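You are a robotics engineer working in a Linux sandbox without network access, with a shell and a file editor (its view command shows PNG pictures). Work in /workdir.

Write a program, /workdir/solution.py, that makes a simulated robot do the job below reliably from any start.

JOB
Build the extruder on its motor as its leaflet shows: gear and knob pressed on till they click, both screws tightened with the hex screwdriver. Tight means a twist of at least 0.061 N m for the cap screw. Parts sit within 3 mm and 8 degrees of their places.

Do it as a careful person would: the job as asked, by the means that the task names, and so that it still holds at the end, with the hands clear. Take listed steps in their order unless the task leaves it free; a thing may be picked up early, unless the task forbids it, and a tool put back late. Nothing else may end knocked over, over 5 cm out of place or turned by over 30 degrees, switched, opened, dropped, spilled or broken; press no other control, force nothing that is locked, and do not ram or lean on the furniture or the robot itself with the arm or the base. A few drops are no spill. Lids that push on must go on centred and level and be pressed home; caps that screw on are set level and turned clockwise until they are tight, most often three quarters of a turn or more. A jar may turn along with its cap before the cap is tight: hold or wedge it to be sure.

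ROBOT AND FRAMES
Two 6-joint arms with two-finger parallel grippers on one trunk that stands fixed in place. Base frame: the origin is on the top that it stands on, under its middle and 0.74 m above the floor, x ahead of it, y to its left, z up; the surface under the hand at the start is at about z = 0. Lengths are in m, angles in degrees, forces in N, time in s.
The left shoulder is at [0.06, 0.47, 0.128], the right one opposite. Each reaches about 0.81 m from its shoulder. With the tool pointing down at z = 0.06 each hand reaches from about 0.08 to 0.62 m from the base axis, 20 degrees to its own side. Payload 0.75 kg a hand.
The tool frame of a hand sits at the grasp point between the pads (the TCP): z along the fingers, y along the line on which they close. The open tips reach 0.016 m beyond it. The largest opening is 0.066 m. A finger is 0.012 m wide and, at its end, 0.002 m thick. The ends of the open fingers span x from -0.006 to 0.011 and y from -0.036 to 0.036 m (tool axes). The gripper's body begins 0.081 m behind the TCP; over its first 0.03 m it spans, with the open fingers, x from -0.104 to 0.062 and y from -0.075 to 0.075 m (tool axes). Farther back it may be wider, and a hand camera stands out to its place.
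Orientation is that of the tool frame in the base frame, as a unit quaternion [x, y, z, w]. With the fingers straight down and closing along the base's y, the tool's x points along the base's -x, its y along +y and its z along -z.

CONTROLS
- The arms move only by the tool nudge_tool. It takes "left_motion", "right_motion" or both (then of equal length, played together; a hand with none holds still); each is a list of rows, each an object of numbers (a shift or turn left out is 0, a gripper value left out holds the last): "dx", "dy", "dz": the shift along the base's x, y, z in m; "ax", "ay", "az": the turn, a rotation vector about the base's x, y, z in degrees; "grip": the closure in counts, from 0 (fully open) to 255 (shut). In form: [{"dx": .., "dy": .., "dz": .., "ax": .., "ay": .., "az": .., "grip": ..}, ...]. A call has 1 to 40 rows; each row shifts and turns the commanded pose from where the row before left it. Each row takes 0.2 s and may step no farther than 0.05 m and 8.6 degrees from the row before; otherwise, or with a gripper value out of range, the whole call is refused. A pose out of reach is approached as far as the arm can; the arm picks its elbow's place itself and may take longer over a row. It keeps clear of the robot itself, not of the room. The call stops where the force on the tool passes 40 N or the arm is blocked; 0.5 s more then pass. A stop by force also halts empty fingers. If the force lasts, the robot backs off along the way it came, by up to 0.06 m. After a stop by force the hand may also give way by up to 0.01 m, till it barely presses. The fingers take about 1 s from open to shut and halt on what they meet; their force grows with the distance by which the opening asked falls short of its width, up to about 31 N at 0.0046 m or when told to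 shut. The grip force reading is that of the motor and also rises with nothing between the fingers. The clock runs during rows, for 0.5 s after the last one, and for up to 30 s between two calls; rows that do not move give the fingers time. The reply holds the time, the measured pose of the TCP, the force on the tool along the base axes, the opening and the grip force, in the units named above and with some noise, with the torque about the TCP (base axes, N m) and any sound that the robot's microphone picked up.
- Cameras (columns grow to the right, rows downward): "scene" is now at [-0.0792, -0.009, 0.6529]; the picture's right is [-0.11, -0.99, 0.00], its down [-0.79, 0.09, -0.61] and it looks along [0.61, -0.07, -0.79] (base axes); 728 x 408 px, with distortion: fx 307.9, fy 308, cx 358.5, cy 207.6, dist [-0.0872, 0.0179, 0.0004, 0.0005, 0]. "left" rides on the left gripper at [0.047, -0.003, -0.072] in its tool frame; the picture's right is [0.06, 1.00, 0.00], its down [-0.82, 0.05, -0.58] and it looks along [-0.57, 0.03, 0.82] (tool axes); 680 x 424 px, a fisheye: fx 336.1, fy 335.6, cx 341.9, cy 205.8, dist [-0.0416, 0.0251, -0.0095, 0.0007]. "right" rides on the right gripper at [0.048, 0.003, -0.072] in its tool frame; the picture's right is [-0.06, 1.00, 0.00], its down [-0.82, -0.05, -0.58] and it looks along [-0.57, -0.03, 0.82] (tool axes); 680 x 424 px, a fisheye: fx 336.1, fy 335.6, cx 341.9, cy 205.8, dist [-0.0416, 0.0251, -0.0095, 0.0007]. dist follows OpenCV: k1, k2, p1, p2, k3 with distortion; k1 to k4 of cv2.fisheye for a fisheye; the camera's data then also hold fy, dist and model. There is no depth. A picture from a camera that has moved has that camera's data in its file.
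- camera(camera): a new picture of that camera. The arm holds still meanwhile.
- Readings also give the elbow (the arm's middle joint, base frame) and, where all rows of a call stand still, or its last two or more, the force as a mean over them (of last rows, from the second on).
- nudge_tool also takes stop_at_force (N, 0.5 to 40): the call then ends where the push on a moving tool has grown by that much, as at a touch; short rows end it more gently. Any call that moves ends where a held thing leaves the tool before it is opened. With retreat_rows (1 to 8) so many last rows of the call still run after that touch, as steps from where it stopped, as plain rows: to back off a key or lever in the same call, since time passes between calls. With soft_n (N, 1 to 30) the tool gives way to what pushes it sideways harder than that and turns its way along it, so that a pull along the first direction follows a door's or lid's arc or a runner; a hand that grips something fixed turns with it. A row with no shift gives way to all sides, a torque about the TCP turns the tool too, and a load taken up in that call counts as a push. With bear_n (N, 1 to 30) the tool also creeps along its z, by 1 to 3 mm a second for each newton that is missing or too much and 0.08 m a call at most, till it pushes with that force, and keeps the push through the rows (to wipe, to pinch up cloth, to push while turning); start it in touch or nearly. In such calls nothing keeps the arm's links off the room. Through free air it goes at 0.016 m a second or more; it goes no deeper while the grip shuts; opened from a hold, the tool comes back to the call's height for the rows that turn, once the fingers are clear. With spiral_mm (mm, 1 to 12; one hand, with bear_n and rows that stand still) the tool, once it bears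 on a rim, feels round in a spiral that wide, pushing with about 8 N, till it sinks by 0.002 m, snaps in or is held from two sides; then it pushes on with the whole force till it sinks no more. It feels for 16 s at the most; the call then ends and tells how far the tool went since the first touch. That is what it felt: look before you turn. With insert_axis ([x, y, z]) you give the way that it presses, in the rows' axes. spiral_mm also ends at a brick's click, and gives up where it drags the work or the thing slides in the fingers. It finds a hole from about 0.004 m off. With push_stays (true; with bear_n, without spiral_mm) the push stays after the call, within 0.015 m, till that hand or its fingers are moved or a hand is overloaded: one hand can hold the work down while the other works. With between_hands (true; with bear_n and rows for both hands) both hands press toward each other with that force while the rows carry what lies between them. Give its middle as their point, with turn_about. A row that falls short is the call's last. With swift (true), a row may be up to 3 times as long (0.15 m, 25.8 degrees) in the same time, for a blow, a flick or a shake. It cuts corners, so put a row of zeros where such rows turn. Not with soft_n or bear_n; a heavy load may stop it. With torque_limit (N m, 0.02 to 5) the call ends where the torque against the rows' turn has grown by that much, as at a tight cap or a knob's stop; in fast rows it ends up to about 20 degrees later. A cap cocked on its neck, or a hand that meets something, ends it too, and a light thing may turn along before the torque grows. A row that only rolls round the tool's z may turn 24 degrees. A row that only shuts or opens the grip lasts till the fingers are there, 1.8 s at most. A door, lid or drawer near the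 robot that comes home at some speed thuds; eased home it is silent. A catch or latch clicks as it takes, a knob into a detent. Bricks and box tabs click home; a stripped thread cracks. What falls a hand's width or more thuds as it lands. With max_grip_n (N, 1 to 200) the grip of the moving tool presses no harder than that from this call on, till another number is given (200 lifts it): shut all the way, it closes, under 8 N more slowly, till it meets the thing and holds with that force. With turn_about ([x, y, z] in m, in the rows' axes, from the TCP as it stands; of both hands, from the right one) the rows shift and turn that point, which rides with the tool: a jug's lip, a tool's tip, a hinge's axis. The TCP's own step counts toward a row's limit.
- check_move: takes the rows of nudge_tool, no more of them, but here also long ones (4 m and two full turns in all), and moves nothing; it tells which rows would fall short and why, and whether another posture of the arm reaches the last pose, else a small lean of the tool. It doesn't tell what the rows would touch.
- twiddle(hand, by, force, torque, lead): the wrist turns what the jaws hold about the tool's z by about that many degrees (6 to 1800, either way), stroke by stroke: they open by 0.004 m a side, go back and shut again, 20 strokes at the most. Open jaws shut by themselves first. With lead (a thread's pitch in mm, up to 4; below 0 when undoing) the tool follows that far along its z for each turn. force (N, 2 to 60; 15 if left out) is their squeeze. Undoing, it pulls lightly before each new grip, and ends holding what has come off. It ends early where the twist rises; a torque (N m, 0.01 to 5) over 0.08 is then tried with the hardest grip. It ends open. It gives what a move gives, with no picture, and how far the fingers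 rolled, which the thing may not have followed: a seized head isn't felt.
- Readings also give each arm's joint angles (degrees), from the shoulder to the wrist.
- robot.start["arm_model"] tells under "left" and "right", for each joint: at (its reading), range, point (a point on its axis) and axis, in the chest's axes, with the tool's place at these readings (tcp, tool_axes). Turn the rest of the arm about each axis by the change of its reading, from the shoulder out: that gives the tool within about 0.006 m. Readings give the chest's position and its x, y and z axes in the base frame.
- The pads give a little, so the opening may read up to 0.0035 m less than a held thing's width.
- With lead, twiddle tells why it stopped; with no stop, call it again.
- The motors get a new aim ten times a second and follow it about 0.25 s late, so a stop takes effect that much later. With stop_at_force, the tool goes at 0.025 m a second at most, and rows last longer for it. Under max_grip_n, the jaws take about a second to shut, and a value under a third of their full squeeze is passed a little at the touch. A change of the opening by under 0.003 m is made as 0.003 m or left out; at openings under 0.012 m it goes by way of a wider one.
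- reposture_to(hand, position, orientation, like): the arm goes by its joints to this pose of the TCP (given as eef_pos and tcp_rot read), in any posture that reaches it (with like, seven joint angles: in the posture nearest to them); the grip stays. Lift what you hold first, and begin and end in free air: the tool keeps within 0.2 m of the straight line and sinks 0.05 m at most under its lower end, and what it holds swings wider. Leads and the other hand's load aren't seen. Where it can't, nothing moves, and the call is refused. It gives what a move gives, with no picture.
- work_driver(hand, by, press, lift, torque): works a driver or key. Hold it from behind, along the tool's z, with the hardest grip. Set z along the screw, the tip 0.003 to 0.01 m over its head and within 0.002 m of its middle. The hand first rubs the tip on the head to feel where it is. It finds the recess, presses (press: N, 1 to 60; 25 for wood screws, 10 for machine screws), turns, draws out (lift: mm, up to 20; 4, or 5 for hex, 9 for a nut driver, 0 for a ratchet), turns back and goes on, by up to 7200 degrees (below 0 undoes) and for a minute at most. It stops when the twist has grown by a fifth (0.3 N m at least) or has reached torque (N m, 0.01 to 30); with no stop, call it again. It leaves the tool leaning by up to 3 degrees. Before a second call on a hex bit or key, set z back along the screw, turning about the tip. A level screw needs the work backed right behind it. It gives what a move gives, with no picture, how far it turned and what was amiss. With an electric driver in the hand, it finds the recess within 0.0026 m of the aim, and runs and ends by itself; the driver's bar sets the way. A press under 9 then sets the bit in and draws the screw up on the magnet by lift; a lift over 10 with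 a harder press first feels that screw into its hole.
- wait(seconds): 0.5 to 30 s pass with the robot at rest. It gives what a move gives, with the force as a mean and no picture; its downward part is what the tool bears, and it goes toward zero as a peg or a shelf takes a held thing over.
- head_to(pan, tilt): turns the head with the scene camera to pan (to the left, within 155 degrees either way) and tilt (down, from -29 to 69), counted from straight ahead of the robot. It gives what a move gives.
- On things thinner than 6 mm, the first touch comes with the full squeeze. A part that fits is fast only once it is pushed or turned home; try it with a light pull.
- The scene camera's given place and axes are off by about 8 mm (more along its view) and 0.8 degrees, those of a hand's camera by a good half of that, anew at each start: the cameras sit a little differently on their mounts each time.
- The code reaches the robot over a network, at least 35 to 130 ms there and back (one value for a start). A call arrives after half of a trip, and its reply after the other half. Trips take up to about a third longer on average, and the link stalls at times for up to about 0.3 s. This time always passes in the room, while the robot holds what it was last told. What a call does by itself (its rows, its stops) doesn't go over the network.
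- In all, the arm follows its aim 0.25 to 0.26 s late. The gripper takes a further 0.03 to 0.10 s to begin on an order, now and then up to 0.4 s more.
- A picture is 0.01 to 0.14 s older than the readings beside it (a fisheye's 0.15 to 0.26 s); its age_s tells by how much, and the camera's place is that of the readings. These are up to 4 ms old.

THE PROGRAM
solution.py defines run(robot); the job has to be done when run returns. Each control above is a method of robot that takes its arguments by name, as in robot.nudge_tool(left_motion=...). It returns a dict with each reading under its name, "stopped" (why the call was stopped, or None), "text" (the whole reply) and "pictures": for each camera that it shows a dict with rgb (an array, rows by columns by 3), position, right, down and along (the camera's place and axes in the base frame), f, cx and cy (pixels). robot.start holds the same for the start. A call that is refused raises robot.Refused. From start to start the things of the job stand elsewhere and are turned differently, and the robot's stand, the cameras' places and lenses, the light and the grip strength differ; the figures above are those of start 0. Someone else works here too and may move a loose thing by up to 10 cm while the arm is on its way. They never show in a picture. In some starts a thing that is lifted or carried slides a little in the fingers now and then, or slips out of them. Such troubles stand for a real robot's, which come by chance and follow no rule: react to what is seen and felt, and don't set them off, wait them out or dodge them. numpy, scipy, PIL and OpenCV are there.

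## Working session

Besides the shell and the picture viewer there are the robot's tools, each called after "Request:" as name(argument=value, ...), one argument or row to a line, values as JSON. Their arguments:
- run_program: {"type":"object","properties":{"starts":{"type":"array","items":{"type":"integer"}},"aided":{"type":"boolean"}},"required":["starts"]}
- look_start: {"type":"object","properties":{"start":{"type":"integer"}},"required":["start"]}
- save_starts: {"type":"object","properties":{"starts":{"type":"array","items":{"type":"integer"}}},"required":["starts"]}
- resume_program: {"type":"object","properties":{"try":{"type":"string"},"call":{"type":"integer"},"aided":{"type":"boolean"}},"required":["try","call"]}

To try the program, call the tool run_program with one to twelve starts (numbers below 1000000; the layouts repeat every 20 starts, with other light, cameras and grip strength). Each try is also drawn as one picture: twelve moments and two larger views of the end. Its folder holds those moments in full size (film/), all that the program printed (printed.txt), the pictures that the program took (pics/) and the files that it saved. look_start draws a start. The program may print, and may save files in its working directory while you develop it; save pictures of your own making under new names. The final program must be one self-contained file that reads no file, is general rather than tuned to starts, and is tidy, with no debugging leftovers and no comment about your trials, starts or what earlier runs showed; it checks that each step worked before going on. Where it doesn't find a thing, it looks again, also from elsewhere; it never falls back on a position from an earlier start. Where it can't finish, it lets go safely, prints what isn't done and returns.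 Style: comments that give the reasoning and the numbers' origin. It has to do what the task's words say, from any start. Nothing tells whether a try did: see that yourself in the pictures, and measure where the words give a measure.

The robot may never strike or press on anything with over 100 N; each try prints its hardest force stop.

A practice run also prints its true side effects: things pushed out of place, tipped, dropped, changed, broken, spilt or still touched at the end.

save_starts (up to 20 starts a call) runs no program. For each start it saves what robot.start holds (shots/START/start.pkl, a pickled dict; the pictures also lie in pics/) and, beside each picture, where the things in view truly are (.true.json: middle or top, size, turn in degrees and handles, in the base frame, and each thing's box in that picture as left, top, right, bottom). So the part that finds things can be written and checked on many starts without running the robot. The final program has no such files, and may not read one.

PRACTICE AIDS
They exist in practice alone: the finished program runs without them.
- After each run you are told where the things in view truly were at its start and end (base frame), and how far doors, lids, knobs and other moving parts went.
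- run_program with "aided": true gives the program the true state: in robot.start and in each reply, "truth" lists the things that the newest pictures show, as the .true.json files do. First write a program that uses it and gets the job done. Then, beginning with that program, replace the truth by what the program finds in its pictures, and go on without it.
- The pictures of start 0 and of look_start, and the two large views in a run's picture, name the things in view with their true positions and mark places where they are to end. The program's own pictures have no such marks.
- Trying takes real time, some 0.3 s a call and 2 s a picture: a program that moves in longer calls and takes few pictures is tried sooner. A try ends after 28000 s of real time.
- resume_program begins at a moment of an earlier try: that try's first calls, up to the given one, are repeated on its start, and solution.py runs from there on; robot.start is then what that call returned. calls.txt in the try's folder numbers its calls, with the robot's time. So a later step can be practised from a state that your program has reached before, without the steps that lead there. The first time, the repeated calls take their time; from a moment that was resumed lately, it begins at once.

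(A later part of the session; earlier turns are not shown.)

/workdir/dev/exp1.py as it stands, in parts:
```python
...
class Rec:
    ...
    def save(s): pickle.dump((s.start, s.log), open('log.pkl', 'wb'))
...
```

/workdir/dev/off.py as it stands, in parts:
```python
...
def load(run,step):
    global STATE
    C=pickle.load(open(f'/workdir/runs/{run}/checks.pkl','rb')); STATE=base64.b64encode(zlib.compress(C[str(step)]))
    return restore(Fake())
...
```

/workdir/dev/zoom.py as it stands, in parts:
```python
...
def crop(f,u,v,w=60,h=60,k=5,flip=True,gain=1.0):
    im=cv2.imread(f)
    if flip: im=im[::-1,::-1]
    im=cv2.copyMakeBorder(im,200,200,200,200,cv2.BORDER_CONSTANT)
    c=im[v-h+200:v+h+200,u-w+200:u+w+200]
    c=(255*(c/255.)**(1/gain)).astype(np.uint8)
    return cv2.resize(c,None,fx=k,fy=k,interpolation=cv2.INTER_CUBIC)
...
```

Request:
run_program(
  starts=[644,657,660,681,702,723,745,766,787,808,829,850],
)

```text
start 644: the program ran to its end; ended at 1547 s after 996 calls; force stops 0; side effects: none; picture: runs/046_start644/film.png
truly, at the start (base frame, m): extruder body middle [0.324, 0.141, 0.011], turned 174.0 degrees; pivot bush middle [0.074, -0.127, 0.008], turned 9.0 degrees; tension lever middle [0.39, 0.006, 0.007], turned -40.0 degrees; idler bearing middle [0.134, -0.334, 0.004], turned 63.0 degrees; extruder cover middle [0.152, 0.146, 0.007], turned 110.0 degrees; pressure spring middle [0.177, -0.295, 0.005], turned 156.0 degrees; cap screw middle [0.345, -0.2, 0.022], turned 90.0 degrees; cap screw middle [0.345, -0.234, 0.022], turned 90.0 degrees; drive gear middle [0.194, 0.081, 0.007], turned 159.0 degrees; feed knob middle [0.065, -0.239, 0.007], turned 37.0 degrees; hex screwdriver middle [0.343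, -0.281, 0.076], turned -90.0 degrees; spent cartridge middle [0.292, 0.336, 0.028], turned -78.0 degrees; spring rest middle [0.245, -0.27, 0.003], turned -90.0 degrees; extruder leaflet middle [0.555, 0.049, 0.133], turned -88.0 degrees; new cartridge middle [0.261, 0.433, 0.028], turned -155.0 degrees; fan hood middle [0.39, 0.43, 0.02], turned -96.0 degrees
truly, at the end (base frame, m): extruder body middle [0.29, -0.03, 0.071], turned -90.0 degrees; tension lever middle [0.302, -0.025, 0.073], turned -88.0 degrees; idler bearing middle [0.29, -0.051, 0.075], turned -129.0 degrees; extruder cover middle [0.29, -0.03, 0.089], turned -90.0 degrees; cap screw middle [0.267, -0.053, 0.073], turned 90.0 degrees; cap screw middle [0.267, -0.006, 0.073], turned -128.0 degrees; feed knob middle [0.29, -0.03, 0.095], turned -9.0 degrees; hex screwdriver middle [0.344, -0.279, 0.076], turned -91.0 degrees; spent cartridge middle [0.292, 0.336, 0.028], turned -78.0 degrees; new cartridge middle [0.261, 0.433, 0.028], turned -155.0 degrees; spring rest middle [0.245, -0.27, 0.003], turned -90.0 degrees; fan hood middle [0.39, 0.43, 0.02], turned -96.0 degrees; filter tub middle [0.28, 0.59, 0.033], turned -90.0 degrees
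Trying again to put in the body: the body slipped out of the fingers
The extruder is built.

start 657: the program ran to its end; ended at 1536 s after 988 calls; force stops 0; side effects: none; picture: runs/046_start657/film.png
truly, at the start (base frame, m): extruder body middle [0.318, 0.055, 0.011], turned -11.0 degrees; pivot bush middle [0.414, -0.203, 0.008], turned 170.0 degrees; tension lever middle [0.098, 0.054, 0.007], turned 69.0 degrees; idler bearing middle [0.252, -0.248, 0.004], turned -175.0 degrees; extruder cover middle [0.161, -0.124, 0.007], turned 27.0 degrees; pressure spring middle [0.183, -0.189, 0.005], turned 71.0 degrees; cap screw middle [0.345, -0.25, 0.022], turned 90.0 degrees; cap screw middle [0.345, -0.284, 0.022], turned 90.0 degrees; drive gear middle [0.364, -0.077, 0.007], turned -120.0 degrees; feed knob middle [0.23, -0.2, 0.007], turned 71.0 degrees; hex screwdriver middle [0.343, -0.331, 0.076], turned -90.0 degrees; extruder leaflet middle [0.555, -0.076, 0.133], turned -90.0 degrees; spring rest middle [0.245, -0.32, 0.003], turned -90.0 degrees; spent cartridge middle [0.292, 0.285, 0.028], turned -78.0 degrees; fan hood middle [0.39, 0.38, 0.02], turned -96.0 degrees; new cartridge middle [0.261, 0.383, 0.028], turned -155.0 degrees
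truly, at the end (base frame, m): extruder body middle [0.29, -0.081, 0.071], turned -89.0 degrees; tension lever middle [0.303, -0.075, 0.073], turned -89.0 degrees; idler bearing middle [0.29, -0.101, 0.075], turned -172.0 degrees; extruder cover middle [0.29, -0.08, 0.089], turned -90.0 degrees; pressure spring middle [0.294, -0.06, 0.071], turned 91.0 degrees; cap screw middle [0.267, -0.103, 0.073], turned 88.0 degrees; cap screw middle [0.267, -0.057, 0.073], turned 120.0 degrees; drive gear middle [0.29, -0.08, 0.074], turned -127.0 degrees; feed knob middle [0.29, -0.08, 0.095], turned -15.0 degrees; hex screwdriver middle [0.343, -0.331, 0.076], turned -89.0 degrees; new cartridge middle [0.261, 0.383, 0.028], turned -155.0 degrees; spent cartridge middle [0.292, 0.285, 0.028], turned -78.0 degrees; spring rest middle [0.245, -0.32, 0.003], turned -90.0 degrees; fan hood middle [0.39, 0.38, 0.02], turned -96.0 degrees; filter tub middle [0.28, 0.54, 0.033], turned -90.0 degrees
Trying again to put in the lever: the lever slipped out of the fingers
Trying again to put in the lever: the lever slipped out of the fingers
The extruder is built.

start 660: the program ran to its end; ended at 1384 s after 890 calls; force stops 0; side effects: none; picture: runs/046_start660/film.png
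truly, at the start (base frame, m): extruder body middle [0.194, 0.198, 0.011], turned 122.0 degrees; pivot bush middle [0.176, -0.125, 0.008], turned -98.0 degrees; tension lever middle [0.178, -0.06, 0.007], turned 172.0 degrees; idler bearing middle [0.347, -0.175, 0.004], turned 35.0 degrees; extruder cover middle [0.258, 0.056, 0.007], turned -93.0 degrees; pressure spring middle [0.293, -0.184, 0.005], turned 12.0 degrees; cap screw middle [0.345, -0.25, 0.022], turned 90.0 degrees; cap screw middle [0.345, -0.284, 0.022], turned 90.0 degrees; drive gear middle [0.194, 0.001, 0.007], turned -158.0 degrees; feed knob middle [0.307, -0.401, 0.007], turned 174.0 degrees; hex screwdriver middle [0.343, -0.331, 0.076], turned -90.0 degrees; spent cartridge middle [0.292, 0.286, 0.028], turned -78.0 degrees; extruder leaflet middle [0.508, 0.002, 0.133], turned -94.0 degrees; spring rest middle [0.245, -0.32, 0.003], turned -90.0 degrees; new cartridge middle [0.261, 0.383, 0.028], turned -155.0 degrees; fan hood middle [0.39, 0.38, 0.02], turned -96.0 degrees
truly, at the end (base frame, m): extruder body middle [0.29, -0.08, 0.071], turned -90.0 degrees; pivot bush middle [0.314, -0.103, 0.074], turned -137.0 degrees; tension lever middle [0.303, -0.075, 0.073], turned -89.0 degrees; idler bearing middle [0.289, -0.1, 0.075], turned 105.0 degrees; extruder cover middle [0.291, -0.08, 0.089], turned -90.0 degrees; pressure spring middle [0.295, -0.059, 0.071], turned 90.0 degrees; cap screw middle [0.267, -0.103, 0.073], turned 57.0 degrees; cap screw middle [0.267, -0.056, 0.073], turned -72.0 degrees; drive gear middle [0.29, -0.08, 0.074], turned -99.0 degrees; feed knob middle [0.29, -0.08, 0.095], turned -96.0 degrees; hex screwdriver middle [0.347, -0.328, 0.076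], turned -90.0 degrees; new cartridge middle [0.261, 0.383, 0.028], turned -155.0 degrees; spent cartridge middle [0.292, 0.286, 0.028], turned -78.0 degrees; spring rest middle [0.245, -0.32, 0.003], turned -90.0 degrees; fan hood middle [0.39, 0.38, 0.02], turned -96.0 degrees; filter tub middle [0.28, 0.54, 0.033], turned -90.0 degrees
The extruder is built.

start 681: the program ran to its end; ended at 1579 s after 990 calls; force stops 0; side effects: none; picture: runs/046_start681/film.png
truly, at the start (base frame, m): extruder body middle [0.41, 0.085, 0.011], turned 72.0 degrees; pivot bush middle [0.303, -0.2, 0.008], turned -126.0 degrees; tension lever middle [0.491, 0.241, 0.007], turned 89.0 degrees; idler bearing middle [0.397, -0.172, 0.004], turned 57.0 degrees; extruder cover middle [0.108, 0.062, 0.007], turned 148.0 degrees; pressure spring middle [0.346, -0.383, 0.005], turned 66.0 degrees; cap screw middle [0.395, -0.25, 0.022], turned 90.0 degrees; cap screw middle [0.395, -0.284, 0.022], turned 90.0 degrees; drive gear middle [0.479, -0.007, 0.007], turned 169.0 degrees; feed knob middle [0.453, -0.207, 0.007], turned -131.0 degrees; hex screwdriver middle [0.393, -0.331, 0.076], turned -90.0 degrees; spent cartridge middle [0.342, 0.285, 0.028], turned -78.0 degrees; extruder leaflet middle [0.618, -0.042, 0.133], turned -92.0 degrees; spring rest middle [0.295, -0.32, 0.003], turned -90.0 degrees; new cartridge middle [0.311, 0.383, 0.028], turned -155.0 degrees; fan hood middle [0.44, 0.38, 0.02], turned -96.0 degrees
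truly, at the end (base frame, m): extruder body middle [0.34, -0.08, 0.071], turned -90.0 degrees; pivot bush middle [0.364, -0.104, 0.074], turned -89.0 degrees; tension lever middle [0.354, -0.076, 0.073], turned -89.0 degrees; idler bearing middle [0.341, -0.102, 0.075], turned 44.0 degrees; extruder cover middle [0.341, -0.08, 0.089], turned -90.0 degrees; pressure spring middle [0.344, -0.059, 0.072], turned -89.0 degrees; cap screw middle [0.317, -0.103, 0.073], turned 64.0 degrees; cap screw middle [0.317, -0.057, 0.073], turned -91.0 degrees; drive gear middle [0.34, -0.08, 0.074], turned -72.0 degrees; feed knob middle [0.34, -0.08, 0.095], turned 169.0 degrees; hex screwdriver middle [0.395, -0.33, 0.076], turned -90.0 degrees; new cartridge middle [0.311, 0.383, 0.028], turned -155.0 degrees; spent cartridge middle [0.342, 0.285, 0.028], turned -78.0 degrees; spring rest middle [0.295, -0.32, 0.003], turned -90.0 degrees; fan hood middle [0.44, 0.38, 0.02], turned -96.0 degrees; filter tub middle [0.33, 0.54, 0.033], turned -90.0 degrees
The extruder is built.

start 702: the program ran to its end; ended at 1335 s after 904 calls; force stops 0; side effects: none; picture: runs/046_start702/film.png
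truly, at the start (base frame, m): extruder body middle [0.206, 0.043, 0.011], turned 143.0 degrees; pivot bush middle [0.407, 0.047, 0.008], turned 16.0 degrees; tension lever middle [0.184, -0.112, 0.007], turned -13.0 degrees; idler bearing middle [0.397, -0.13, 0.004], turned -71.0 degrees; extruder cover middle [0.358, 0.253, 0.007], turned 175.0 degrees; pressure spring middle [0.45, -0.005, 0.005], turned 74.0 degrees; cap screw middle [0.395, -0.2, 0.022], turned 90.0 degrees; cap screw middle [0.395, -0.234, 0.022], turned 90.0 degrees; drive gear middle [0.343, 0.081, 0.007], turned 169.0 degrees; feed knob middle [0.42, -0.058, 0.007], turned 17.0 degrees; hex screwdriver middle [0.393, -0.281, 0.076], turned -90.0 degrees; spring rest middle [0.295, -0.27, 0.003], turned -90.0 degrees; spent cartridge middle [0.342, 0.335, 0.028], turned -78.0 degrees; extruder leaflet middle [0.609, 0.034, 0.133], turned -86.0 degrees; new cartridge middle [0.311, 0.433, 0.028], turned -155.0 degrees; fan hood middle [0.44, 0.43, 0.02], turned -96.0 degrees
truly, at the end (base frame, m): extruder body middle [0.34, -0.03, 0.071], turned -90.0 degrees; tension lever middle [0.353, -0.026, 0.073], turned -88.0 degrees; idler bearing middle [0.34, -0.052, 0.075], turned -99.0 degrees; extruder cover middle [0.34, -0.031, 0.089], turned -90.0 degrees; cap screw middle [0.317, -0.054, 0.073], turned 84.0 degrees; cap screw middle [0.317, -0.007, 0.073], turned 159.0 degrees; feed knob middle [0.34, -0.03, 0.095], turned -89.0 degrees; hex screwdriver middle [0.394, -0.28, 0.076], turned -90.0 degrees; spent cartridge middle [0.342, 0.335, 0.028], turned -78.0 degrees; new cartridge middle [0.311, 0.433, 0.028], turned -155.0 degrees; spring rest middle [0.295, -0.27, 0.003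], turned -90.0 degrees; fan hood middle [0.44, 0.43, 0.02], turned -96.0 degrees; filter tub middle [0.33, 0.59, 0.033], turned -90.0 degrees
The extruder is built.

start 723: the program ran to its end; ended at 1841 s after 1208 calls; force stops 0; side effects: none; picture: runs/046_start723/film.png
truly, at the start (base frame, m): extruder body middle [0.446, 0.072, 0.011], turned 121.0 degrees; pivot bush middle [0.457, -0.104, 0.008], turned 7.0 degrees; tension lever middle [0.358, 0.242, 0.007], turned -79.0 degrees; idler bearing middle [0.459, -0.162, 0.004], turned 175.0 degrees; extruder cover middle [0.451, 0.371, 0.007], turned -153.0 degrees; pressure spring middle [0.376, 0.172, 0.005], turned -122.0 degrees; cap screw middle [0.395, -0.1, 0.022], turned 90.0 degrees; cap screw middle [0.395, -0.134, 0.022], turned 90.0 degrees; drive gear middle [0.448, 0.199, 0.007], turned -101.0 degrees; feed knob middle [0.275, -0.116, 0.007], turned -11.0 degrees; hex screwdriver middle [0.393, -0.181, 0.076], turned -90.0 degrees; spring rest middle [0.295, -0.17, 0.003], turned -90.0 degrees; spent cartridge middle [0.342, 0.436, 0.028], turned -78.0 degrees; extruder leaflet middle [0.611, 0.077, 0.133], turned -92.0 degrees; new cartridge middle [0.311, 0.533, 0.028], turned -155.0 degrees; fan hood middle [0.44, 0.53, 0.02], turned -96.0 degrees
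truly, at the end (base frame, m): extruder body middle [0.34, 0.07, 0.071], turned -90.0 degrees; tension lever middle [0.353, 0.074, 0.073], turned -90.0 degrees; idler bearing middle [0.34, 0.048, 0.075], turned -33.0 degrees; extruder cover middle [0.34, 0.07, 0.089], turned -90.0 degrees; cap screw middle [0.316, 0.047, 0.073], turned 176.0 degrees; cap screw middle [0.316, 0.094, 0.073], turned 179.0 degrees; feed knob middle [0.34, 0.07, 0.095], turned 66.0 degrees; hex screwdriver middle [0.396, -0.182, 0.076], turned -89.0 degrees; spent cartridge middle [0.342, 0.436, 0.028], turned -78.0 degrees; spring rest middle [0.295, -0.17, 0.003], turned -90.0 degrees; new cartridge middle [0.311, 0.533, 0.028], turned -155.0 degrees; fan hood middle [0.44, 0.53, 0.02], turned -96.0 degrees
The extruder is built.

start 745: the program ran to its end; ended at 1733 s after 1118 calls; force stops 0; side effects: none; picture: runs/046_start745/film.png
truly, at the start (base frame, m): extruder body middle [0.414, -0.122, 0.011], turned -161.0 degrees; pivot bush middle [0.336, 0.194, 0.008], turned 156.0 degrees; tension lever middle [0.207, 0.241, 0.007], turned 134.0 degrees; idler bearing middle [0.378, 0.144, 0.004], turned 22.0 degrees; extruder cover middle [0.35, 0.065, 0.007], turned -163.0 degrees; pressure spring middle [0.246, -0.211, 0.005], turned 21.0 degrees; cap screw middle [0.395, -0.2, 0.022], turned 90.0 degrees; cap screw middle [0.395, -0.234, 0.022], turned 90.0 degrees; drive gear middle [0.525, -0.276, 0.007], turned -105.0 degrees; feed knob middle [0.144, -0.06, 0.007], turned -67.0 degrees; hex screwdriver middle [0.393, -0.281, 0.076], turned -90.0 degrees; spring rest middle [0.295, -0.27, 0.003], turned -90.0 degrees; extruder leaflet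 middle [0.569, 0.098, 0.133], turned -90.0 degrees; spent cartridge middle [0.342, 0.335, 0.028], turned -78.0 degrees; new cartridge middle [0.311, 0.433, 0.028], turned -155.0 degrees; fan hood middle [0.44, 0.43, 0.02], turned -96.0 degrees
truly, at the end (base frame, m): extruder body middle [0.34, -0.03, 0.071], turned -90.0 degrees; tension lever middle [0.354, -0.025, 0.073], turned -90.0 degrees; idler bearing middle [0.341, -0.051, 0.075], turned 48.0 degrees; extruder cover middle [0.34, -0.03, 0.089], turned -89.0 degrees; pressure spring middle [0.344, -0.01, 0.072], turned 90.0 degrees; cap screw middle [0.317, -0.054, 0.073], turned 84.0 degrees; cap screw middle [0.317, -0.007, 0.073], turned -131.0 degrees; feed knob middle [0.34, -0.03, 0.095], turned -137.0 degrees; hex screwdriver middle [0.397, -0.278, 0.076], turned -90.0 degrees; spent cartridge middle [0.342, 0.335, 0.028], turned -78.0 degrees; new cartridge middle [0.311, 0.433, 0.028], turned -155.0 degrees; spring rest middle [0.295, -0.27, 0.003], turned -90.0 degrees; fan hood middle [0.44, 0.43, 0.02], turned -96.0 degrees; filter tub middle [0.33, 0.59, 0.033], turned -90.0 degrees
Trying again to put in the cover: the cover is not where it was
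Trying again to put in the screw: the cover does not stay straight
Trying again to tighten a screw: the driver has shifted too far in the fingers
The extruder is built.

start 766: the program ran to its end; ended at 1619 s after 1013 calls; force stops 0; side effects: none; picture: runs/046_start766/film.png
truly, at the start (base frame, m): extruder body middle [0.271, 0.151, 0.011], turned -93.0 degrees; pivot bush middle [0.21, -0.183, 0.008], turned -41.0 degrees; tension lever middle [0.137, 0.203, 0.007], turned 122.0 degrees; idler bearing middle [0.363, -0.08, 0.004], turned -64.0 degrees; extruder cover middle [0.468, 0.233, 0.007], turned 152.0 degrees; pressure spring middle [0.379, 0.034, 0.005], turned -168.0 degrees; cap screw middle [0.345, -0.15, 0.022], turned 90.0 degrees; cap screw middle [0.345, -0.184, 0.022], turned 90.0 degrees; drive gear middle [0.238, 0.009, 0.007], turned 7.0 degrees; feed knob middle [0.181, -0.059, 0.007], turned -99.0 degrees; spent cartridge middle [0.292, 0.385, 0.028], turned -78.0 degrees; hex screwdriver middle [0.343, -0.231, 0.076], turned -90.0 degrees; fan hood middle [0.39, 0.48, 0.02], turned -96.0 degrees; new cartridge middle [0.261, 0.483, 0.028], turned -155.0 degrees; extruder leaflet middle [0.538, -0.104, 0.133], turned -92.0 degrees; spring rest middle [0.245, -0.22, 0.003], turned -90.0 degrees
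truly, at the end (base frame, m): extruder body middle [0.29, 0.02, 0.071], turned -90.0 degrees; tension lever middle [0.305, 0.025, 0.073], turned -91.0 degrees; idler bearing middle [0.291, -0.001, 0.075], turned -4.0 degrees; extruder cover middle [0.291, 0.02, 0.089], turned -90.0 degrees; cap screw middle [0.267, -0.003, 0.073], turned 140.0 degrees; cap screw middle [0.267, 0.044, 0.073], turned -127.0 degrees; feed knob middle [0.29, 0.02, 0.095], turned -83.0 degrees; hex screwdriver middle [0.344, -0.232, 0.076], turned -89.0 degrees; spent cartridge middle [0.292, 0.385, 0.028], turned -78.0 degrees; new cartridge middle [0.261, 0.483, 0.028], turned -155.0 degrees; spring rest middle [0.245, -0.22, 0.003], turned -90.0 degrees; fan hood middle [0.39, 0.48, 0.02], turned -96.0 degrees; filter tub middle [0.28, 0.64, 0.033], turned -90.0 degrees
The extruder is built.

start 787: the program ran to its end; ended at 1367 s after 916 calls; force stops 0; side effects: none; picture: runs/046_start787/film.png
truly, at the start (base frame, m): extruder body middle [0.338, 0.132, 0.011], turned 120.0 degrees; pivot bush middle [0.188, -0.122, 0.008], turned -179.0 degrees; tension lever middle [0.219, 0.036, 0.007], turned -18.0 degrees; idler bearing middle [0.231, -0.338, 0.004], turned -80.0 degrees; extruder cover middle [0.27, -0.17, 0.007], turned -101.0 degrees; pressure spring middle [0.48, -0.107, 0.005], turned 105.0 degrees; cap screw middle [0.395, -0.25, 0.022], turned 90.0 degrees; cap screw middle [0.395, -0.284, 0.022], turned 90.0 degrees; drive gear middle [0.463, -0.142, 0.007], turned -4.0 degrees; feed knob middle [0.342, -0.374, 0.007], turned 103.0 degrees; hex screwdriver middle [0.393, -0.331, 0.076], turned -90.0 degrees; spring rest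 middle [0.295, -0.32, 0.003], turned -90.0 degrees; spent cartridge middle [0.342, 0.285, 0.028], turned -78.0 degrees; extruder leaflet middle [0.621, -0.063, 0.133], turned -91.0 degrees; new cartridge middle [0.311, 0.383, 0.028], turned -155.0 degrees
truly, at the end (base frame, m): extruder body middle [0.34, -0.08, 0.071], turned -90.0 degrees; pivot bush middle [0.364, -0.103, 0.074], turned 155.0 degrees; tension lever middle [0.353, -0.075, 0.073], turned -90.0 degrees; idler bearing middle [0.34, -0.101, 0.075], turned 54.0 degrees; extruder cover middle [0.341, -0.08, 0.089], turned -90.0 degrees; pressure spring middle [0.345, -0.058, 0.072], turned -91.0 degrees; cap screw middle [0.317, -0.104, 0.073], turned 83.0 degrees; cap screw middle [0.317, -0.056, 0.073], turned -66.0 degrees; drive gear middle [0.34, -0.08, 0.074], turned -81.0 degrees; feed knob middle [0.34, -0.08, 0.095], turned -150.0 degrees; hex screwdriver middle [0.397, -0.328, 0.076], turned -92.0 degrees; new cartridge middle [0.311, 0.383, 0.028], turned -155.0 degrees; spent cartridge middle [0.342, 0.285, 0.028], turned -78.0 degrees; spring rest middle [0.295, -0.32, 0.003], turned -90.0 degrees; fan hood middle [0.44, 0.38, 0.02], turned -96.0 degrees; filter tub middle [0.33, 0.54, 0.033], turned -90.0 degrees
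The extruder is built.

start 808: the program ran to its end; ended at 1709 s after 1086 calls; force stops 0; side effects: none; picture: runs/046_start808/film.png
truly, at the start (base frame, m): extruder body middle [0.218, 0.022, 0.011], turned -35.0 degrees; pivot bush middle [0.405, 0.287, 0.008], turned -161.0 degrees; tension lever middle [0.322, 0.117, 0.007], turned 80.0 degrees; idler bearing middle [0.379, 0.143, 0.004], turned 75.0 degrees; extruder cover middle [0.42, -0.107, 0.007], turned -138.0 degrees; pressure spring middle [0.444, 0.005, 0.005], turned 142.0 degrees; cap screw middle [0.395, -0.2, 0.022], turned 90.0 degrees; cap screw middle [0.395, -0.234, 0.022], turned 90.0 degrees; drive gear middle [0.32, -0.368, 0.007], turned 82.0 degrees; feed knob middle [0.386, 0.051, 0.007], turned -10.0 degrees; hex screwdriver middle [0.393, -0.281, 0.076], turned -90.0 degrees; spring rest middle [0.295, -0.27, 0.003], turned -90.0 degrees; extruder leaflet middle [0.582, -0.021, 0.133], turned -91.0 degrees; spent cartridge middle [0.342, 0.335, 0.028], turned -78.0 degrees
truly, at the end (base frame, m): extruder body middle [0.34, -0.03, 0.071], turned -90.0 degrees; tension lever middle [0.353, -0.026, 0.073], turned -89.0 degrees; idler bearing middle [0.34, -0.052, 0.075], turned 0.0 degrees; extruder cover middle [0.34, -0.031, 0.089], turned -89.0 degrees; cap screw middle [0.317, -0.053, 0.073], turned 90.0 degrees; cap screw middle [0.317, -0.007, 0.073], turned 162.0 degrees; feed knob middle [0.34, -0.03, 0.095], turned 50.0 degrees; hex screwdriver middle [0.393, -0.28, 0.076], turned -91.0 degrees; spent cartridge middle [0.342, 0.335, 0.028], turned -78.0 degrees; new cartridge middle [0.311, 0.433, 0.028], turned -155.0 degrees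; spring rest middle [0.295, -0.27, 0.003], turned -90.0 degrees; fan hood middle [0.44, 0.43, 0.02], turned -96.0 degrees; filter tub middle [0.33, 0.59, 0.033], turned -90.0 degrees
Trying again to put in the body: the body is not where it was
The extruder is built.

start 829: the program ran to its end; ended at 1641 s after 1090 calls; force stops 1, the hardest at 40 N; side effects: none; picture: runs/046_start829/film.png
truly, at the start (base frame, m): extruder body middle [0.342, 0.231, 0.011], turned 127.0 degrees; pivot bush middle [0.423, 0.093, 0.008], turned 20.0 degrees; tension lever middle [0.213, 0.133, 0.007], turned -31.0 degrees; idler bearing middle [0.447, 0.011, 0.004], turned 24.0 degrees; extruder cover middle [0.348, 0.332, 0.007], turned -29.0 degrees; pressure spring middle [0.335, -0.089, 0.005], turned 57.0 degrees; cap screw middle [0.395, -0.1, 0.022], turned 90.0 degrees; cap screw middle [0.395, -0.134, 0.022], turned 90.0 degrees; drive gear middle [0.401, -0.252, 0.007], turned 77.0 degrees; feed knob middle [0.216, 0.009, 0.007], turned -139.0 degrees; hex screwdriver middle [0.393, -0.181, 0.076], turned -90.0 degrees; spring rest middle [0.295, -0.17, 0.003], turned -90.0 degrees; extruder leaflet middle [0.619, 0.19, 0.133], turned -92.0 degrees; spent cartridge middle [0.342, 0.435, 0.028], turned -78.0 degrees
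truly, at the end (base frame, m): extruder body middle [0.34, 0.07, 0.071], turned -90.0 degrees; tension lever middle [0.355, 0.075, 0.073], turned -91.0 degrees; idler bearing middle [0.341, 0.05, 0.075], turned 27.0 degrees; extruder cover middle [0.341, 0.07, 0.089], turned -90.0 degrees; cap screw middle [0.317, 0.047, 0.073], turned 158.0 degrees; cap screw middle [0.317, 0.093, 0.073], turned -173.0 degrees; feed knob middle [0.34, 0.07, 0.095], turned -5.0 degrees; hex screwdriver middle [0.398, -0.181, 0.076], turned -90.0 degrees; spent cartridge middle [0.342, 0.435, 0.028], turned -78.0 degrees; spring rest middle [0.295, -0.17, 0.003], turned -90.0 degrees; new cartridge middle [0.311, 0.533, 0.028], turned -155.0 degrees; fan hood middle [0.44, 0.53, 0.02], turned -96.0 degrees
Trying again to put in the screw: stopped in row 3 (left hand): the force on the tool passed its limit at 40 N (the readings are from after the stop); the commanded pose is now the measured one
The extruder is built.

start 850: the program ran to its end; ended at 1469 s after 958 calls; force stops 0; side effects: none; picture: runs/046_start850/film.png
truly, at the start (base frame, m): extruder body middle [0.207, 0.148, 0.011], turned 55.0 degrees; pivot bush middle [0.115, -0.057, 0.008], turned -48.0 degrees; tension lever middle [0.3, 0.153, 0.007], turned 102.0 degrees; idler bearing middle [0.196, -0.193, 0.004], turned 61.0 degrees; extruder cover middle [0.445, 0.13, 0.007], turned 92.0 degrees; pressure spring middle [0.446, -0.16, 0.005], turned -37.0 degrees; cap screw middle [0.395, -0.25, 0.022], turned 90.0 degrees; cap screw middle [0.395, -0.284, 0.022], turned 90.0 degrees; drive gear middle [0.272, -0.001, 0.007], turned -163.0 degrees; feed knob middle [0.454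, -0.22, 0.007], turned 157.0 degrees; hex screwdriver middle [0.393, -0.331, 0.076], turned -90.0 degrees; spent cartridge middle [0.342, 0.286, 0.028], turned -78.0 degrees; extruder leaflet middle [0.601, -0.153, 0.133], turned -87.0 degrees; spring rest middle [0.295, -0.32, 0.003], turned -90.0 degrees; new cartridge middle [0.311, 0.383, 0.028], turned -155.0 degrees; fan hood middle [0.44, 0.38, 0.02], turned -96.0 degrees
truly, at the end (base frame, m): extruder body middle [0.34, -0.08, 0.071], turned -89.0 degrees; tension lever middle [0.353, -0.076, 0.073], turned -90.0 degrees; idler bearing middle [0.34, -0.102, 0.075], turned -177.0 degrees; extruder cover middle [0.34, -0.08, 0.089], turned -90.0 degrees; pressure spring middle [0.344, -0.059, 0.072], turned -89.0 degrees; cap screw middle [0.317, -0.103, 0.073], turned 84.0 degrees; cap screw middle [0.317, -0.056, 0.073], turned -80.0 degrees; feed knob middle [0.34, -0.08, 0.095], turned 82.0 degrees; hex screwdriver middle [0.397, -0.329, 0.076], turned -90.0 degrees; new cartridge middle [0.311, 0.383, 0.028], turned -155.0 degrees; spent cartridge middle [0.342, 0.286, 0.028], turned -78.0 degrees; spring rest middle [0.295, -0.32, 0.003], turned -90.0 degrees; fan hood middle [0.44, 0.38, 0.02], turned -96.0 degrees; filter tub middle [0.33, 0.54, 0.033], turned -90.0 degrees
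The extruder is built.
```

```bash
cd /workdir; ls runs/046_start829; ls runs/046_start829/film; cat runs/046_start829/printed.txt; grep -n -i "stop\|40 N" runs/046_start829/calls.txt | cut -c1-200 | tail -20; head -3 runs/046_start829/calls.txt | cut -c1-300
```

```text
calls.txt
film
film.png
pics
printed.txt
solution.py
00_0s.png
01_62s.png
02_105s.png
03_188s.png
04_279s.png
05_426s.png
06_595s.png
07_726s.png
08_903s.png
09_1174s.png
10_1450s.png
11_1641s.png
Trying again to put in the screw: stopped in row 3 (left hand): the force on the tool passed its limit at 40 N (the readings are from after the stop); the commanded pose is now the measured one
The extruder is built.
1 3.2 s nudge_tool
2 5.4 s nudge_tool
3 6.6 s head_to
```

```bash
cd /workdir; python3 -c "
from PIL import Image
im=Image.open('runs/046_start829/film.png'); print(im.size)
"; ls runs/046_start829/pics | wc -l; ls runs/046_start829/pics | tail -8
```

```text
(1280, 1000)
334
954_left.json
954_left.png
969_left.json
969_left.png
983_left.json
983_left.png
999_left.json
999_left.png
```

View /workdir/runs/046_start829/film.png

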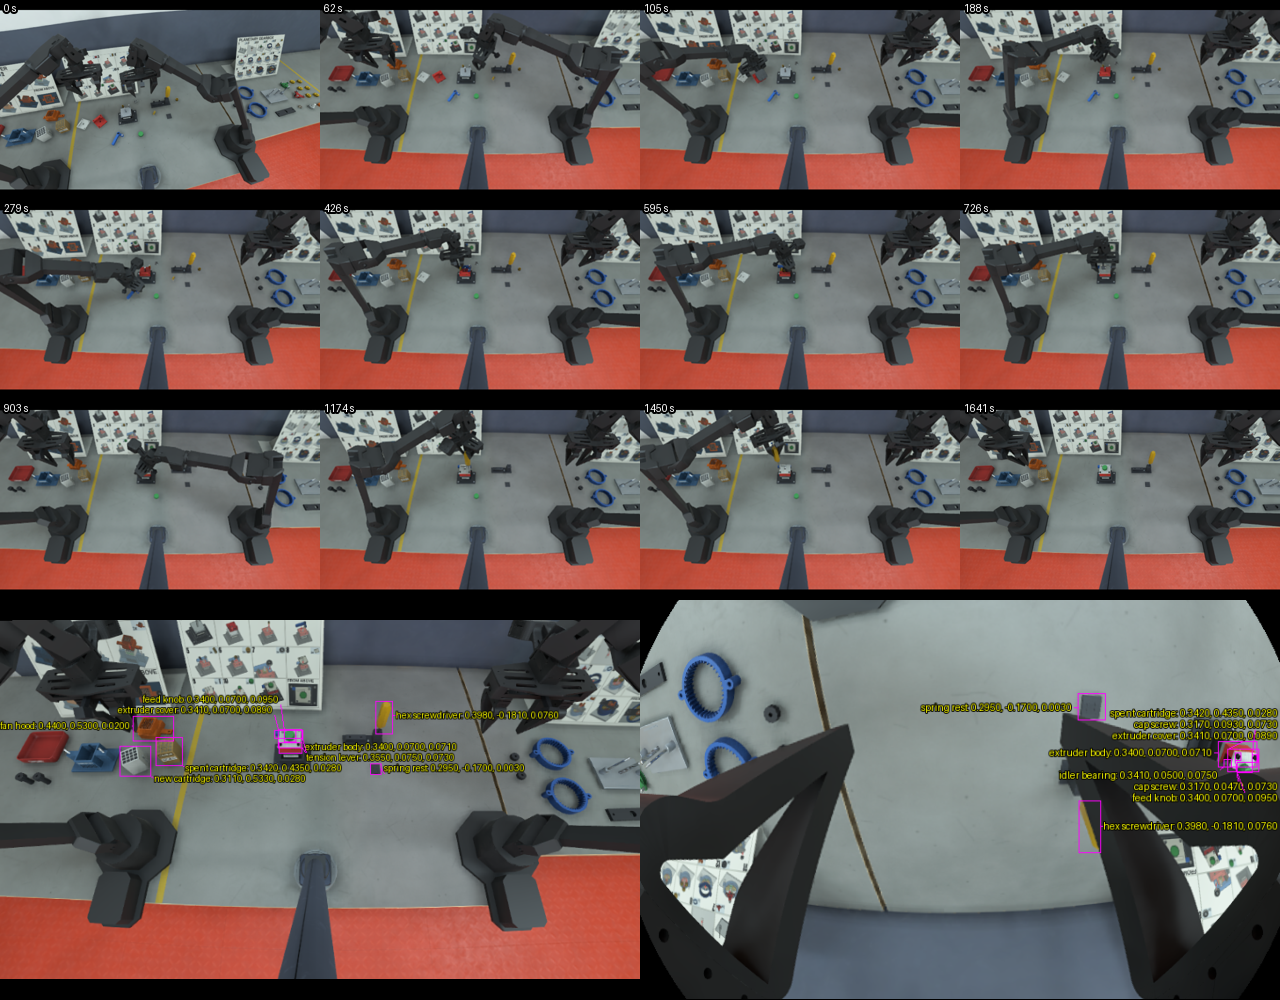

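```bash
cd /workdir; awk '{print $4}' runs/046_start829/calls.txt | sort | uniq -c; grep -n "work_driver\|twiddle" runs/046_start829/calls.txt; ls runs/046_start829/pics | grep png | sed 's/.png//' | sort -n | tr '\n' ' '
```

```text
    164 camera
      9 head_to
    715 nudge_tool
     17 reposture_to
    185 wait
000_left 000_right 000_scene 006_scene 011_left 016_left 021_left 026_left 033_right 038_right 043_right 048_right 053_scene 057_left 063_left 069_left 073_left 077_left 081_left 085_left 106_left 111_scene 115_right 120_right 126_left 131_left 136_left 141_left 145_left 149_left 154_left 176_left 181_scene 185_left 189_left 197_left 200_left 205_left 209_left 213_left 226_left 230_scene 234_right 238_right 244_right 247_right 251_right 254_right 267_right 273_left 277_left 283_left 288_left 291_left 297_left 311_left 315_scene 319_right 323_right 328_right 331_right 336_right 339_right 343_right 361_right 366_left 382_scene 386_left 390_left 399_left 406_left 410_left 413_left 418_left 427_left 431_left 458_left 462_scene 466_left 470_left 475_left 479_left 483_left 487_left 491_left 504_left 508_left 524_left 538_left 544_right 548_right 552_right 555_right 559_right 562_right 568_right 586_right 596_right 600_right 605_right 610_right 613_right 617_right 620_right 625_right 634_right 638_right 646_right 650_right 659_right 663_right 669_right 676_right 682_right 695_right 699_right 703_right 707_right 713_right 717_right 720_right 724_left 729_left 733_left 738_left 745_left 750_left 762_left 773_left 786_left 797_left 809_left 820_left 831_left 860_left 866_left 878_left 892_left 910_left 923_left 942_left 954_left 969_left 983_left 999_left 1011_left 1034_left 1039_right 1041_left 1045_right 1047_left 1051_right 1058_right 1063_right 1078_right 1083_right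 1087_right 1091_scene 1095_left 1099_left 1105_left 1108_left 1112_left 1115_left 1119_left 1128_left 1132_left 
```

```bash
cd /workdir; sed -n '470,530p' runs/046_start829/calls.txt | tr '\n' ';'; echo; for p in 487 491 504 508 524 538; do python3 -c "
import json;d=json.load(open('runs/046_start829/pics/${p}_left.json'));print($p,{k:d[k] for k in d if k in('position','along','time')})"; done; grep -n "def straighten_cover" -A60 solution.py
```

```text
470 729.1 s nudge_tool;471 730.9 s nudge_tool;472 732.7 s nudge_tool;473 733.8 s nudge_tool;474 735.3 s wait;475 737.3 s nudge_tool;476 738.1 s nudge_tool;477 738.9 s nudge_tool;478 740.0 s wait;479 740.0 s camera;480 742.1 s nudge_tool;481 744.0 s nudge_tool;482 746.0 s nudge_tool;483 748.0 s nudge_tool;484 750.0 s nudge_tool;485 751.8 s nudge_tool;486 753.7 s nudge_tool;487 755.4 s nudge_tool;488 757.2 s nudge_tool;489 758.4 s nudge_tool;490 760.2 s nudge_tool;491 762.0 s nudge_tool;492 763.1 s wait;493 763.1 s camera;494 767.2 s nudge_tool;495 770.6 s nudge_tool;496 771.4 s nudge_tool;497 772.5 s wait;498 772.5 s camera;499 774.7 s nudge_tool;500 776.0 s nudge_tool;501 777.1 s wait;502 777.2 s camera;503 778.7 s nudge_tool;504 780.6 s nudge_tool;505 781.9 s wait;506 782.0 s camera;507 784.4 s nudge_tool;508 785.5 s wait;509 785.6 s camera;510 786.6 s nudge_tool;511 788.4 s nudge_tool;512 789.5 s wait;513 789.5 s camera;514 795.4 s nudge_tool;515 796.5 s wait;516 796.5 s camera;517 798.0 s nudge_tool;518 800.0 s nudge_tool;519 802.0 s nudge_tool;520 803.9 s nudge_tool;521 805.0 s wait;522 805.1 s camera;523 807.3 s nudge_tool;524 809.2 s nudge_tool;525 811.2 s nudge_tool;526 813.2 s nudge_tool;527 815.2 s nudge_tool;528 817.2 s nudge_tool;529 819.1 s nudge_tool;530 821.1 s nudge_tool;
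487 {'position': [0.3991, 0.0815, 0.2064], 'along': [-0.5665, -0.0144, -0.824]}
491 {'position': [0.3999, 0.0835, 0.193], 'along': [-0.5717, -0.0155, -0.8202]}
504 {'position': [0.4002, 0.0825, 0.2107], 'along': [-0.5668, -0.0119, -0.8238]}
508 {'position': [0.2827, 0.0732, 0.2052], 'along': [0.5716, 0.0339, -0.8198]}
524 {'position': [0.2831, 0.0697, 0.2122], 'along': [0.5803, 0.0135, -0.8143]}
538 {'position': [0.2841, 0.0703, 0.2061], 'along': [0.5713, 0.0242, -0.8204]}
```

```bash
cd /workdir; python3 -c "
from PIL import Image
ps=['487_left','491_left','504_left','508_left','524_left','538_left']
W=Image.new('RGB',(1360,1272//1))
for i,p in enumerate(ps):
    W.paste(Image.open('runs/046_start829/pics/%s.png'%p),((i%2)*680,(i//2)*424))
W.resize((1020,954)).save('dev/a.png')
"
```

```text
(no output)
```

View /workdir/dev/a.png

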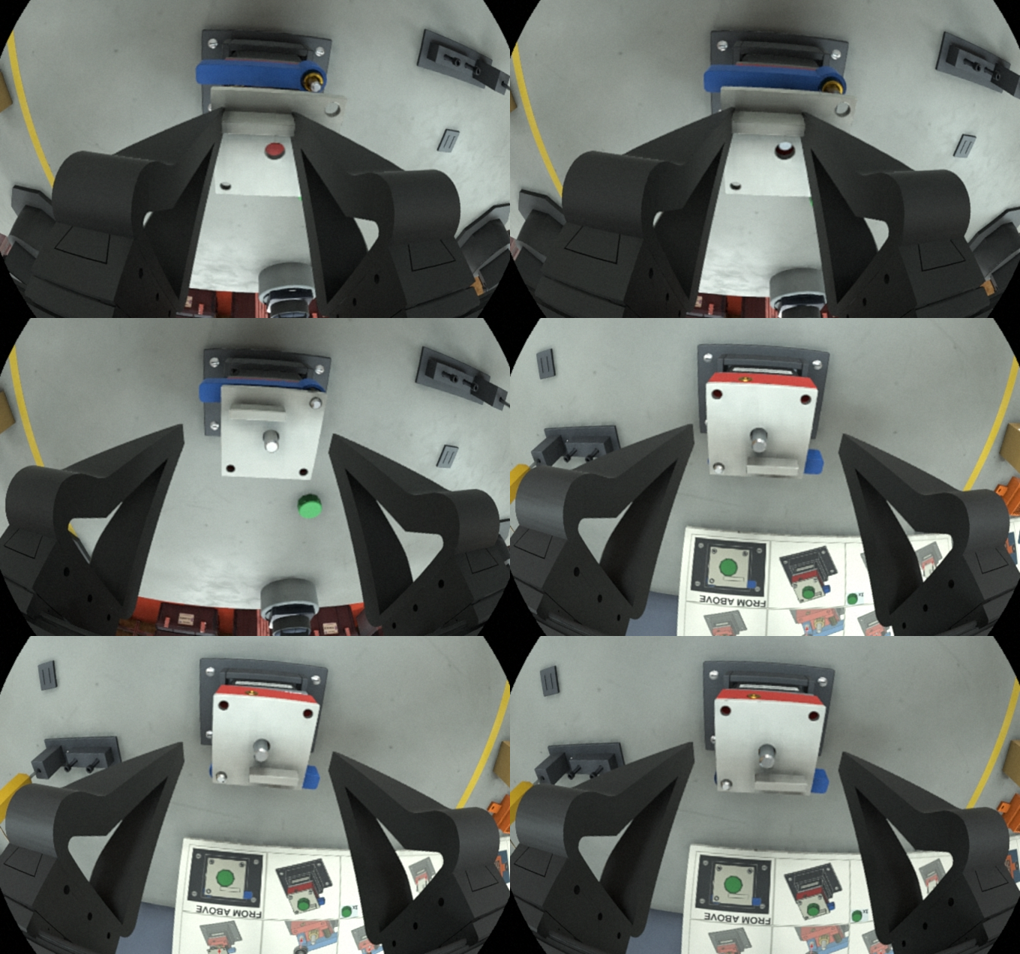

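```bash
cd /workdir; cat > /tmp/chk.py <<'E'
import glob,os,json,sys
import numpy as np, cv2
from PIL import Image, ImageDraw
runs=sorted(glob.glob('runs/046_start*'))
W=Image.new('RGB',(4*320,3*320))
for i,r in enumerate(runs):
    ps=sorted((int(os.path.basename(p).split('_')[0]),os.path.basename(p)[:-4]) for p in glob.glob(r+'/pics/*.png'))
    sc=[k for k,(n,p) in enumerate(ps) if p.endswith('scene')]
    print(r,[ps[k][0] for k in sc])
    # the longest gap between scene pictures holds the cover and the screws
    gaps=[(ps[b][0]-ps[a][0],a) for a,b in zip(sc,sc[1:])]
    k=max(gaps)[1]
    while ps[k][1].endswith('scene') or ps[k][0]-max(ps[s][0] for s in sc if s<=k)<20: k-=1
    p=ps[k][1]
    im=Image.open(f'{r}/pics/{p}.png')
    a=np.array(im).astype(int)
    red=(a[...,0]>110)&(a[...,0]>1.8*a[...,1])&(a[...,0]>1.8*a[...,2])
    red[330:]=0; red[:,:200]=0; red[:,480:]=0
    ys,xs=np.nonzero(red)
    cx,cy=(int(np.median(xs)),int(np.median(ys))) if len(xs) else (340,160)
    c=im.crop((cx-100,cy-100,cx+100,cy+100)).resize((320,320),Image.LANCZOS)
    ImageDraw.Draw(c).text((3,3),r[-3:]+' '+p,fill=(255,255,0))
    W.paste(c,((i%4)*320,(i//4)*320))
W.save('dev/a.png')
E
python3 /tmp/chk.py
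```

```text
runs/046_start644 [0, 6, 52, 81, 145, 218, 297, 357, 430, 481, 988]
runs/046_start657 [0, 6, 52, 113, 173, 239, 265, 318, 364, 367, 448, 491, 985]
runs/046_start660 [0, 6, 52, 148, 208, 257, 307, 375, 432, 884]
runs/046_start681 [0, 6, 52, 153, 207, 271, 359, 440, 498, 980]
runs/046_start702 [0, 6, 52, 119, 172, 225, 332, 405, 449, 888, 891]
runs/046_start723 [0, 6, 53, 130, 195, 258, 310, 392, 468, 1196]
runs/046_start745 [0, 6, 52, 125, 194, 249, 297, 367, 413, 425, 486, 1114]
runs/046_start766 [0, 6, 53, 112, 182, 233, 247, 299, 366, 374, 422, 1008]
runs/046_start787 [0, 6, 52, 148, 197, 252, 300, 371, 417, 895]
runs/046_start808 [0, 6, 52, 131, 159, 303, 362, 444, 521, 604, 1066]
runs/046_start829 [0, 6, 53, 111, 181, 230, 315, 382, 462, 1091]
runs/046_start850 [0, 6, 52, 155, 230, 287, 351, 423, 466, 953]
```

View /workdir/dev/a.png

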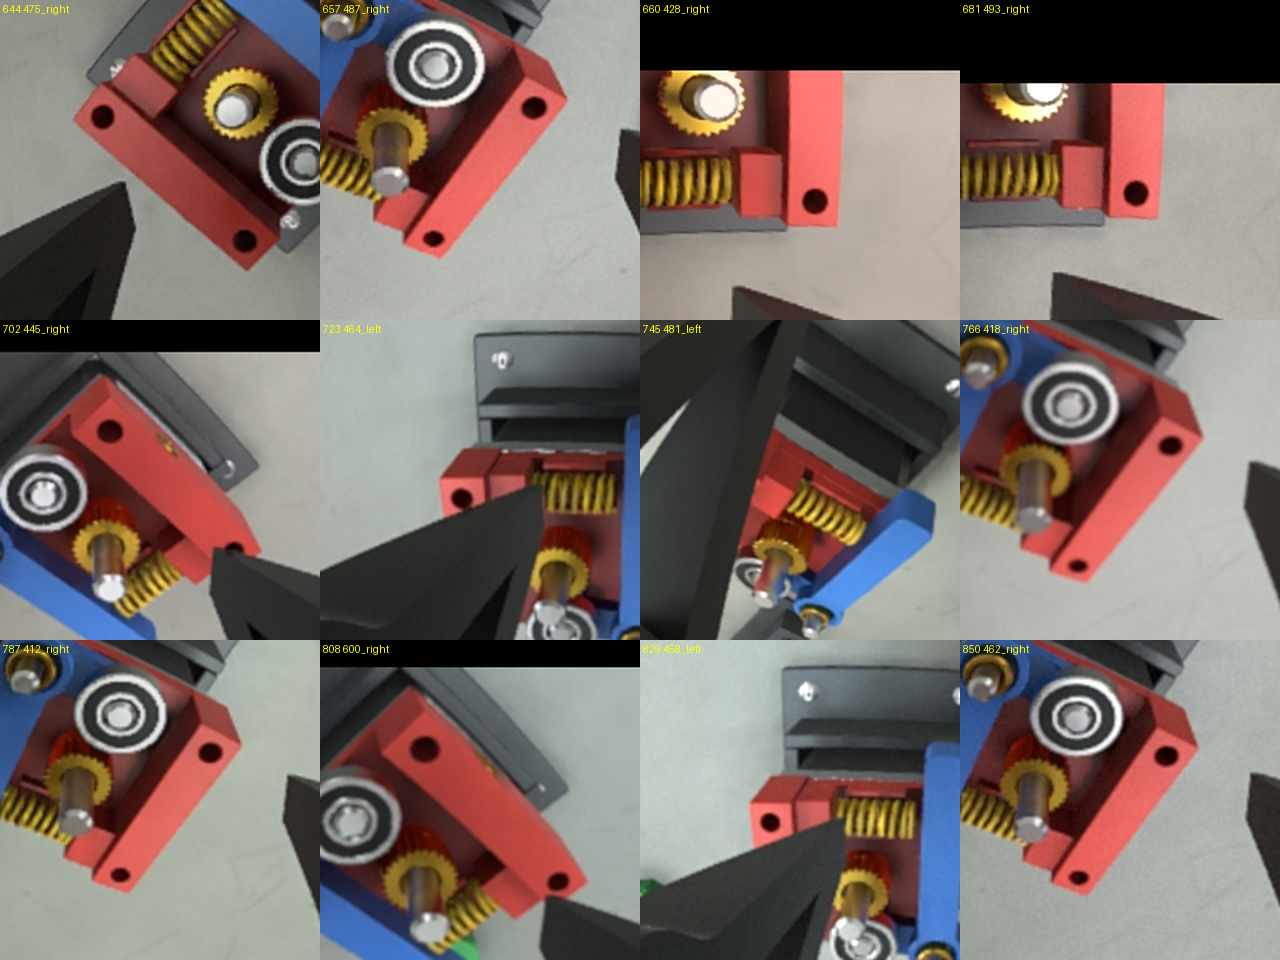

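```bash
cd /workdir; python3 -c "
from PIL import Image
ps=['644/pics/475_right','702/pics/445_right','723/pics/464_left','808/pics/600_right']
W=Image.new('RGB',(880,600))
for i,p in enumerate(ps):
    W.paste(Image.open('runs/046_start%s.png'%p).crop((100,0,540,300)),((i%2)*440,(i//2)*300))
W.save('dev/a.png')
"; cp solution.py dev/final_046.py; wc -c solution.py; wc -l src/* dev/src/* 2>/dev/null
```

```text
127933 solution.py
    10 src/00_doc.py
    90 src/10_math.py
    74 src/15_arm.py
   151 src/20_shape.py
   239 src/30_view.py
    92 src/40_parts.py
   109 src/45_world.py
   207 src/50_servo.py
    86 src/55_chart.py
   266 src/60_cell.py
   280 src/65_kit.py
   334 src/70_handle.py
   384 src/80_build.py
  2322 total
```

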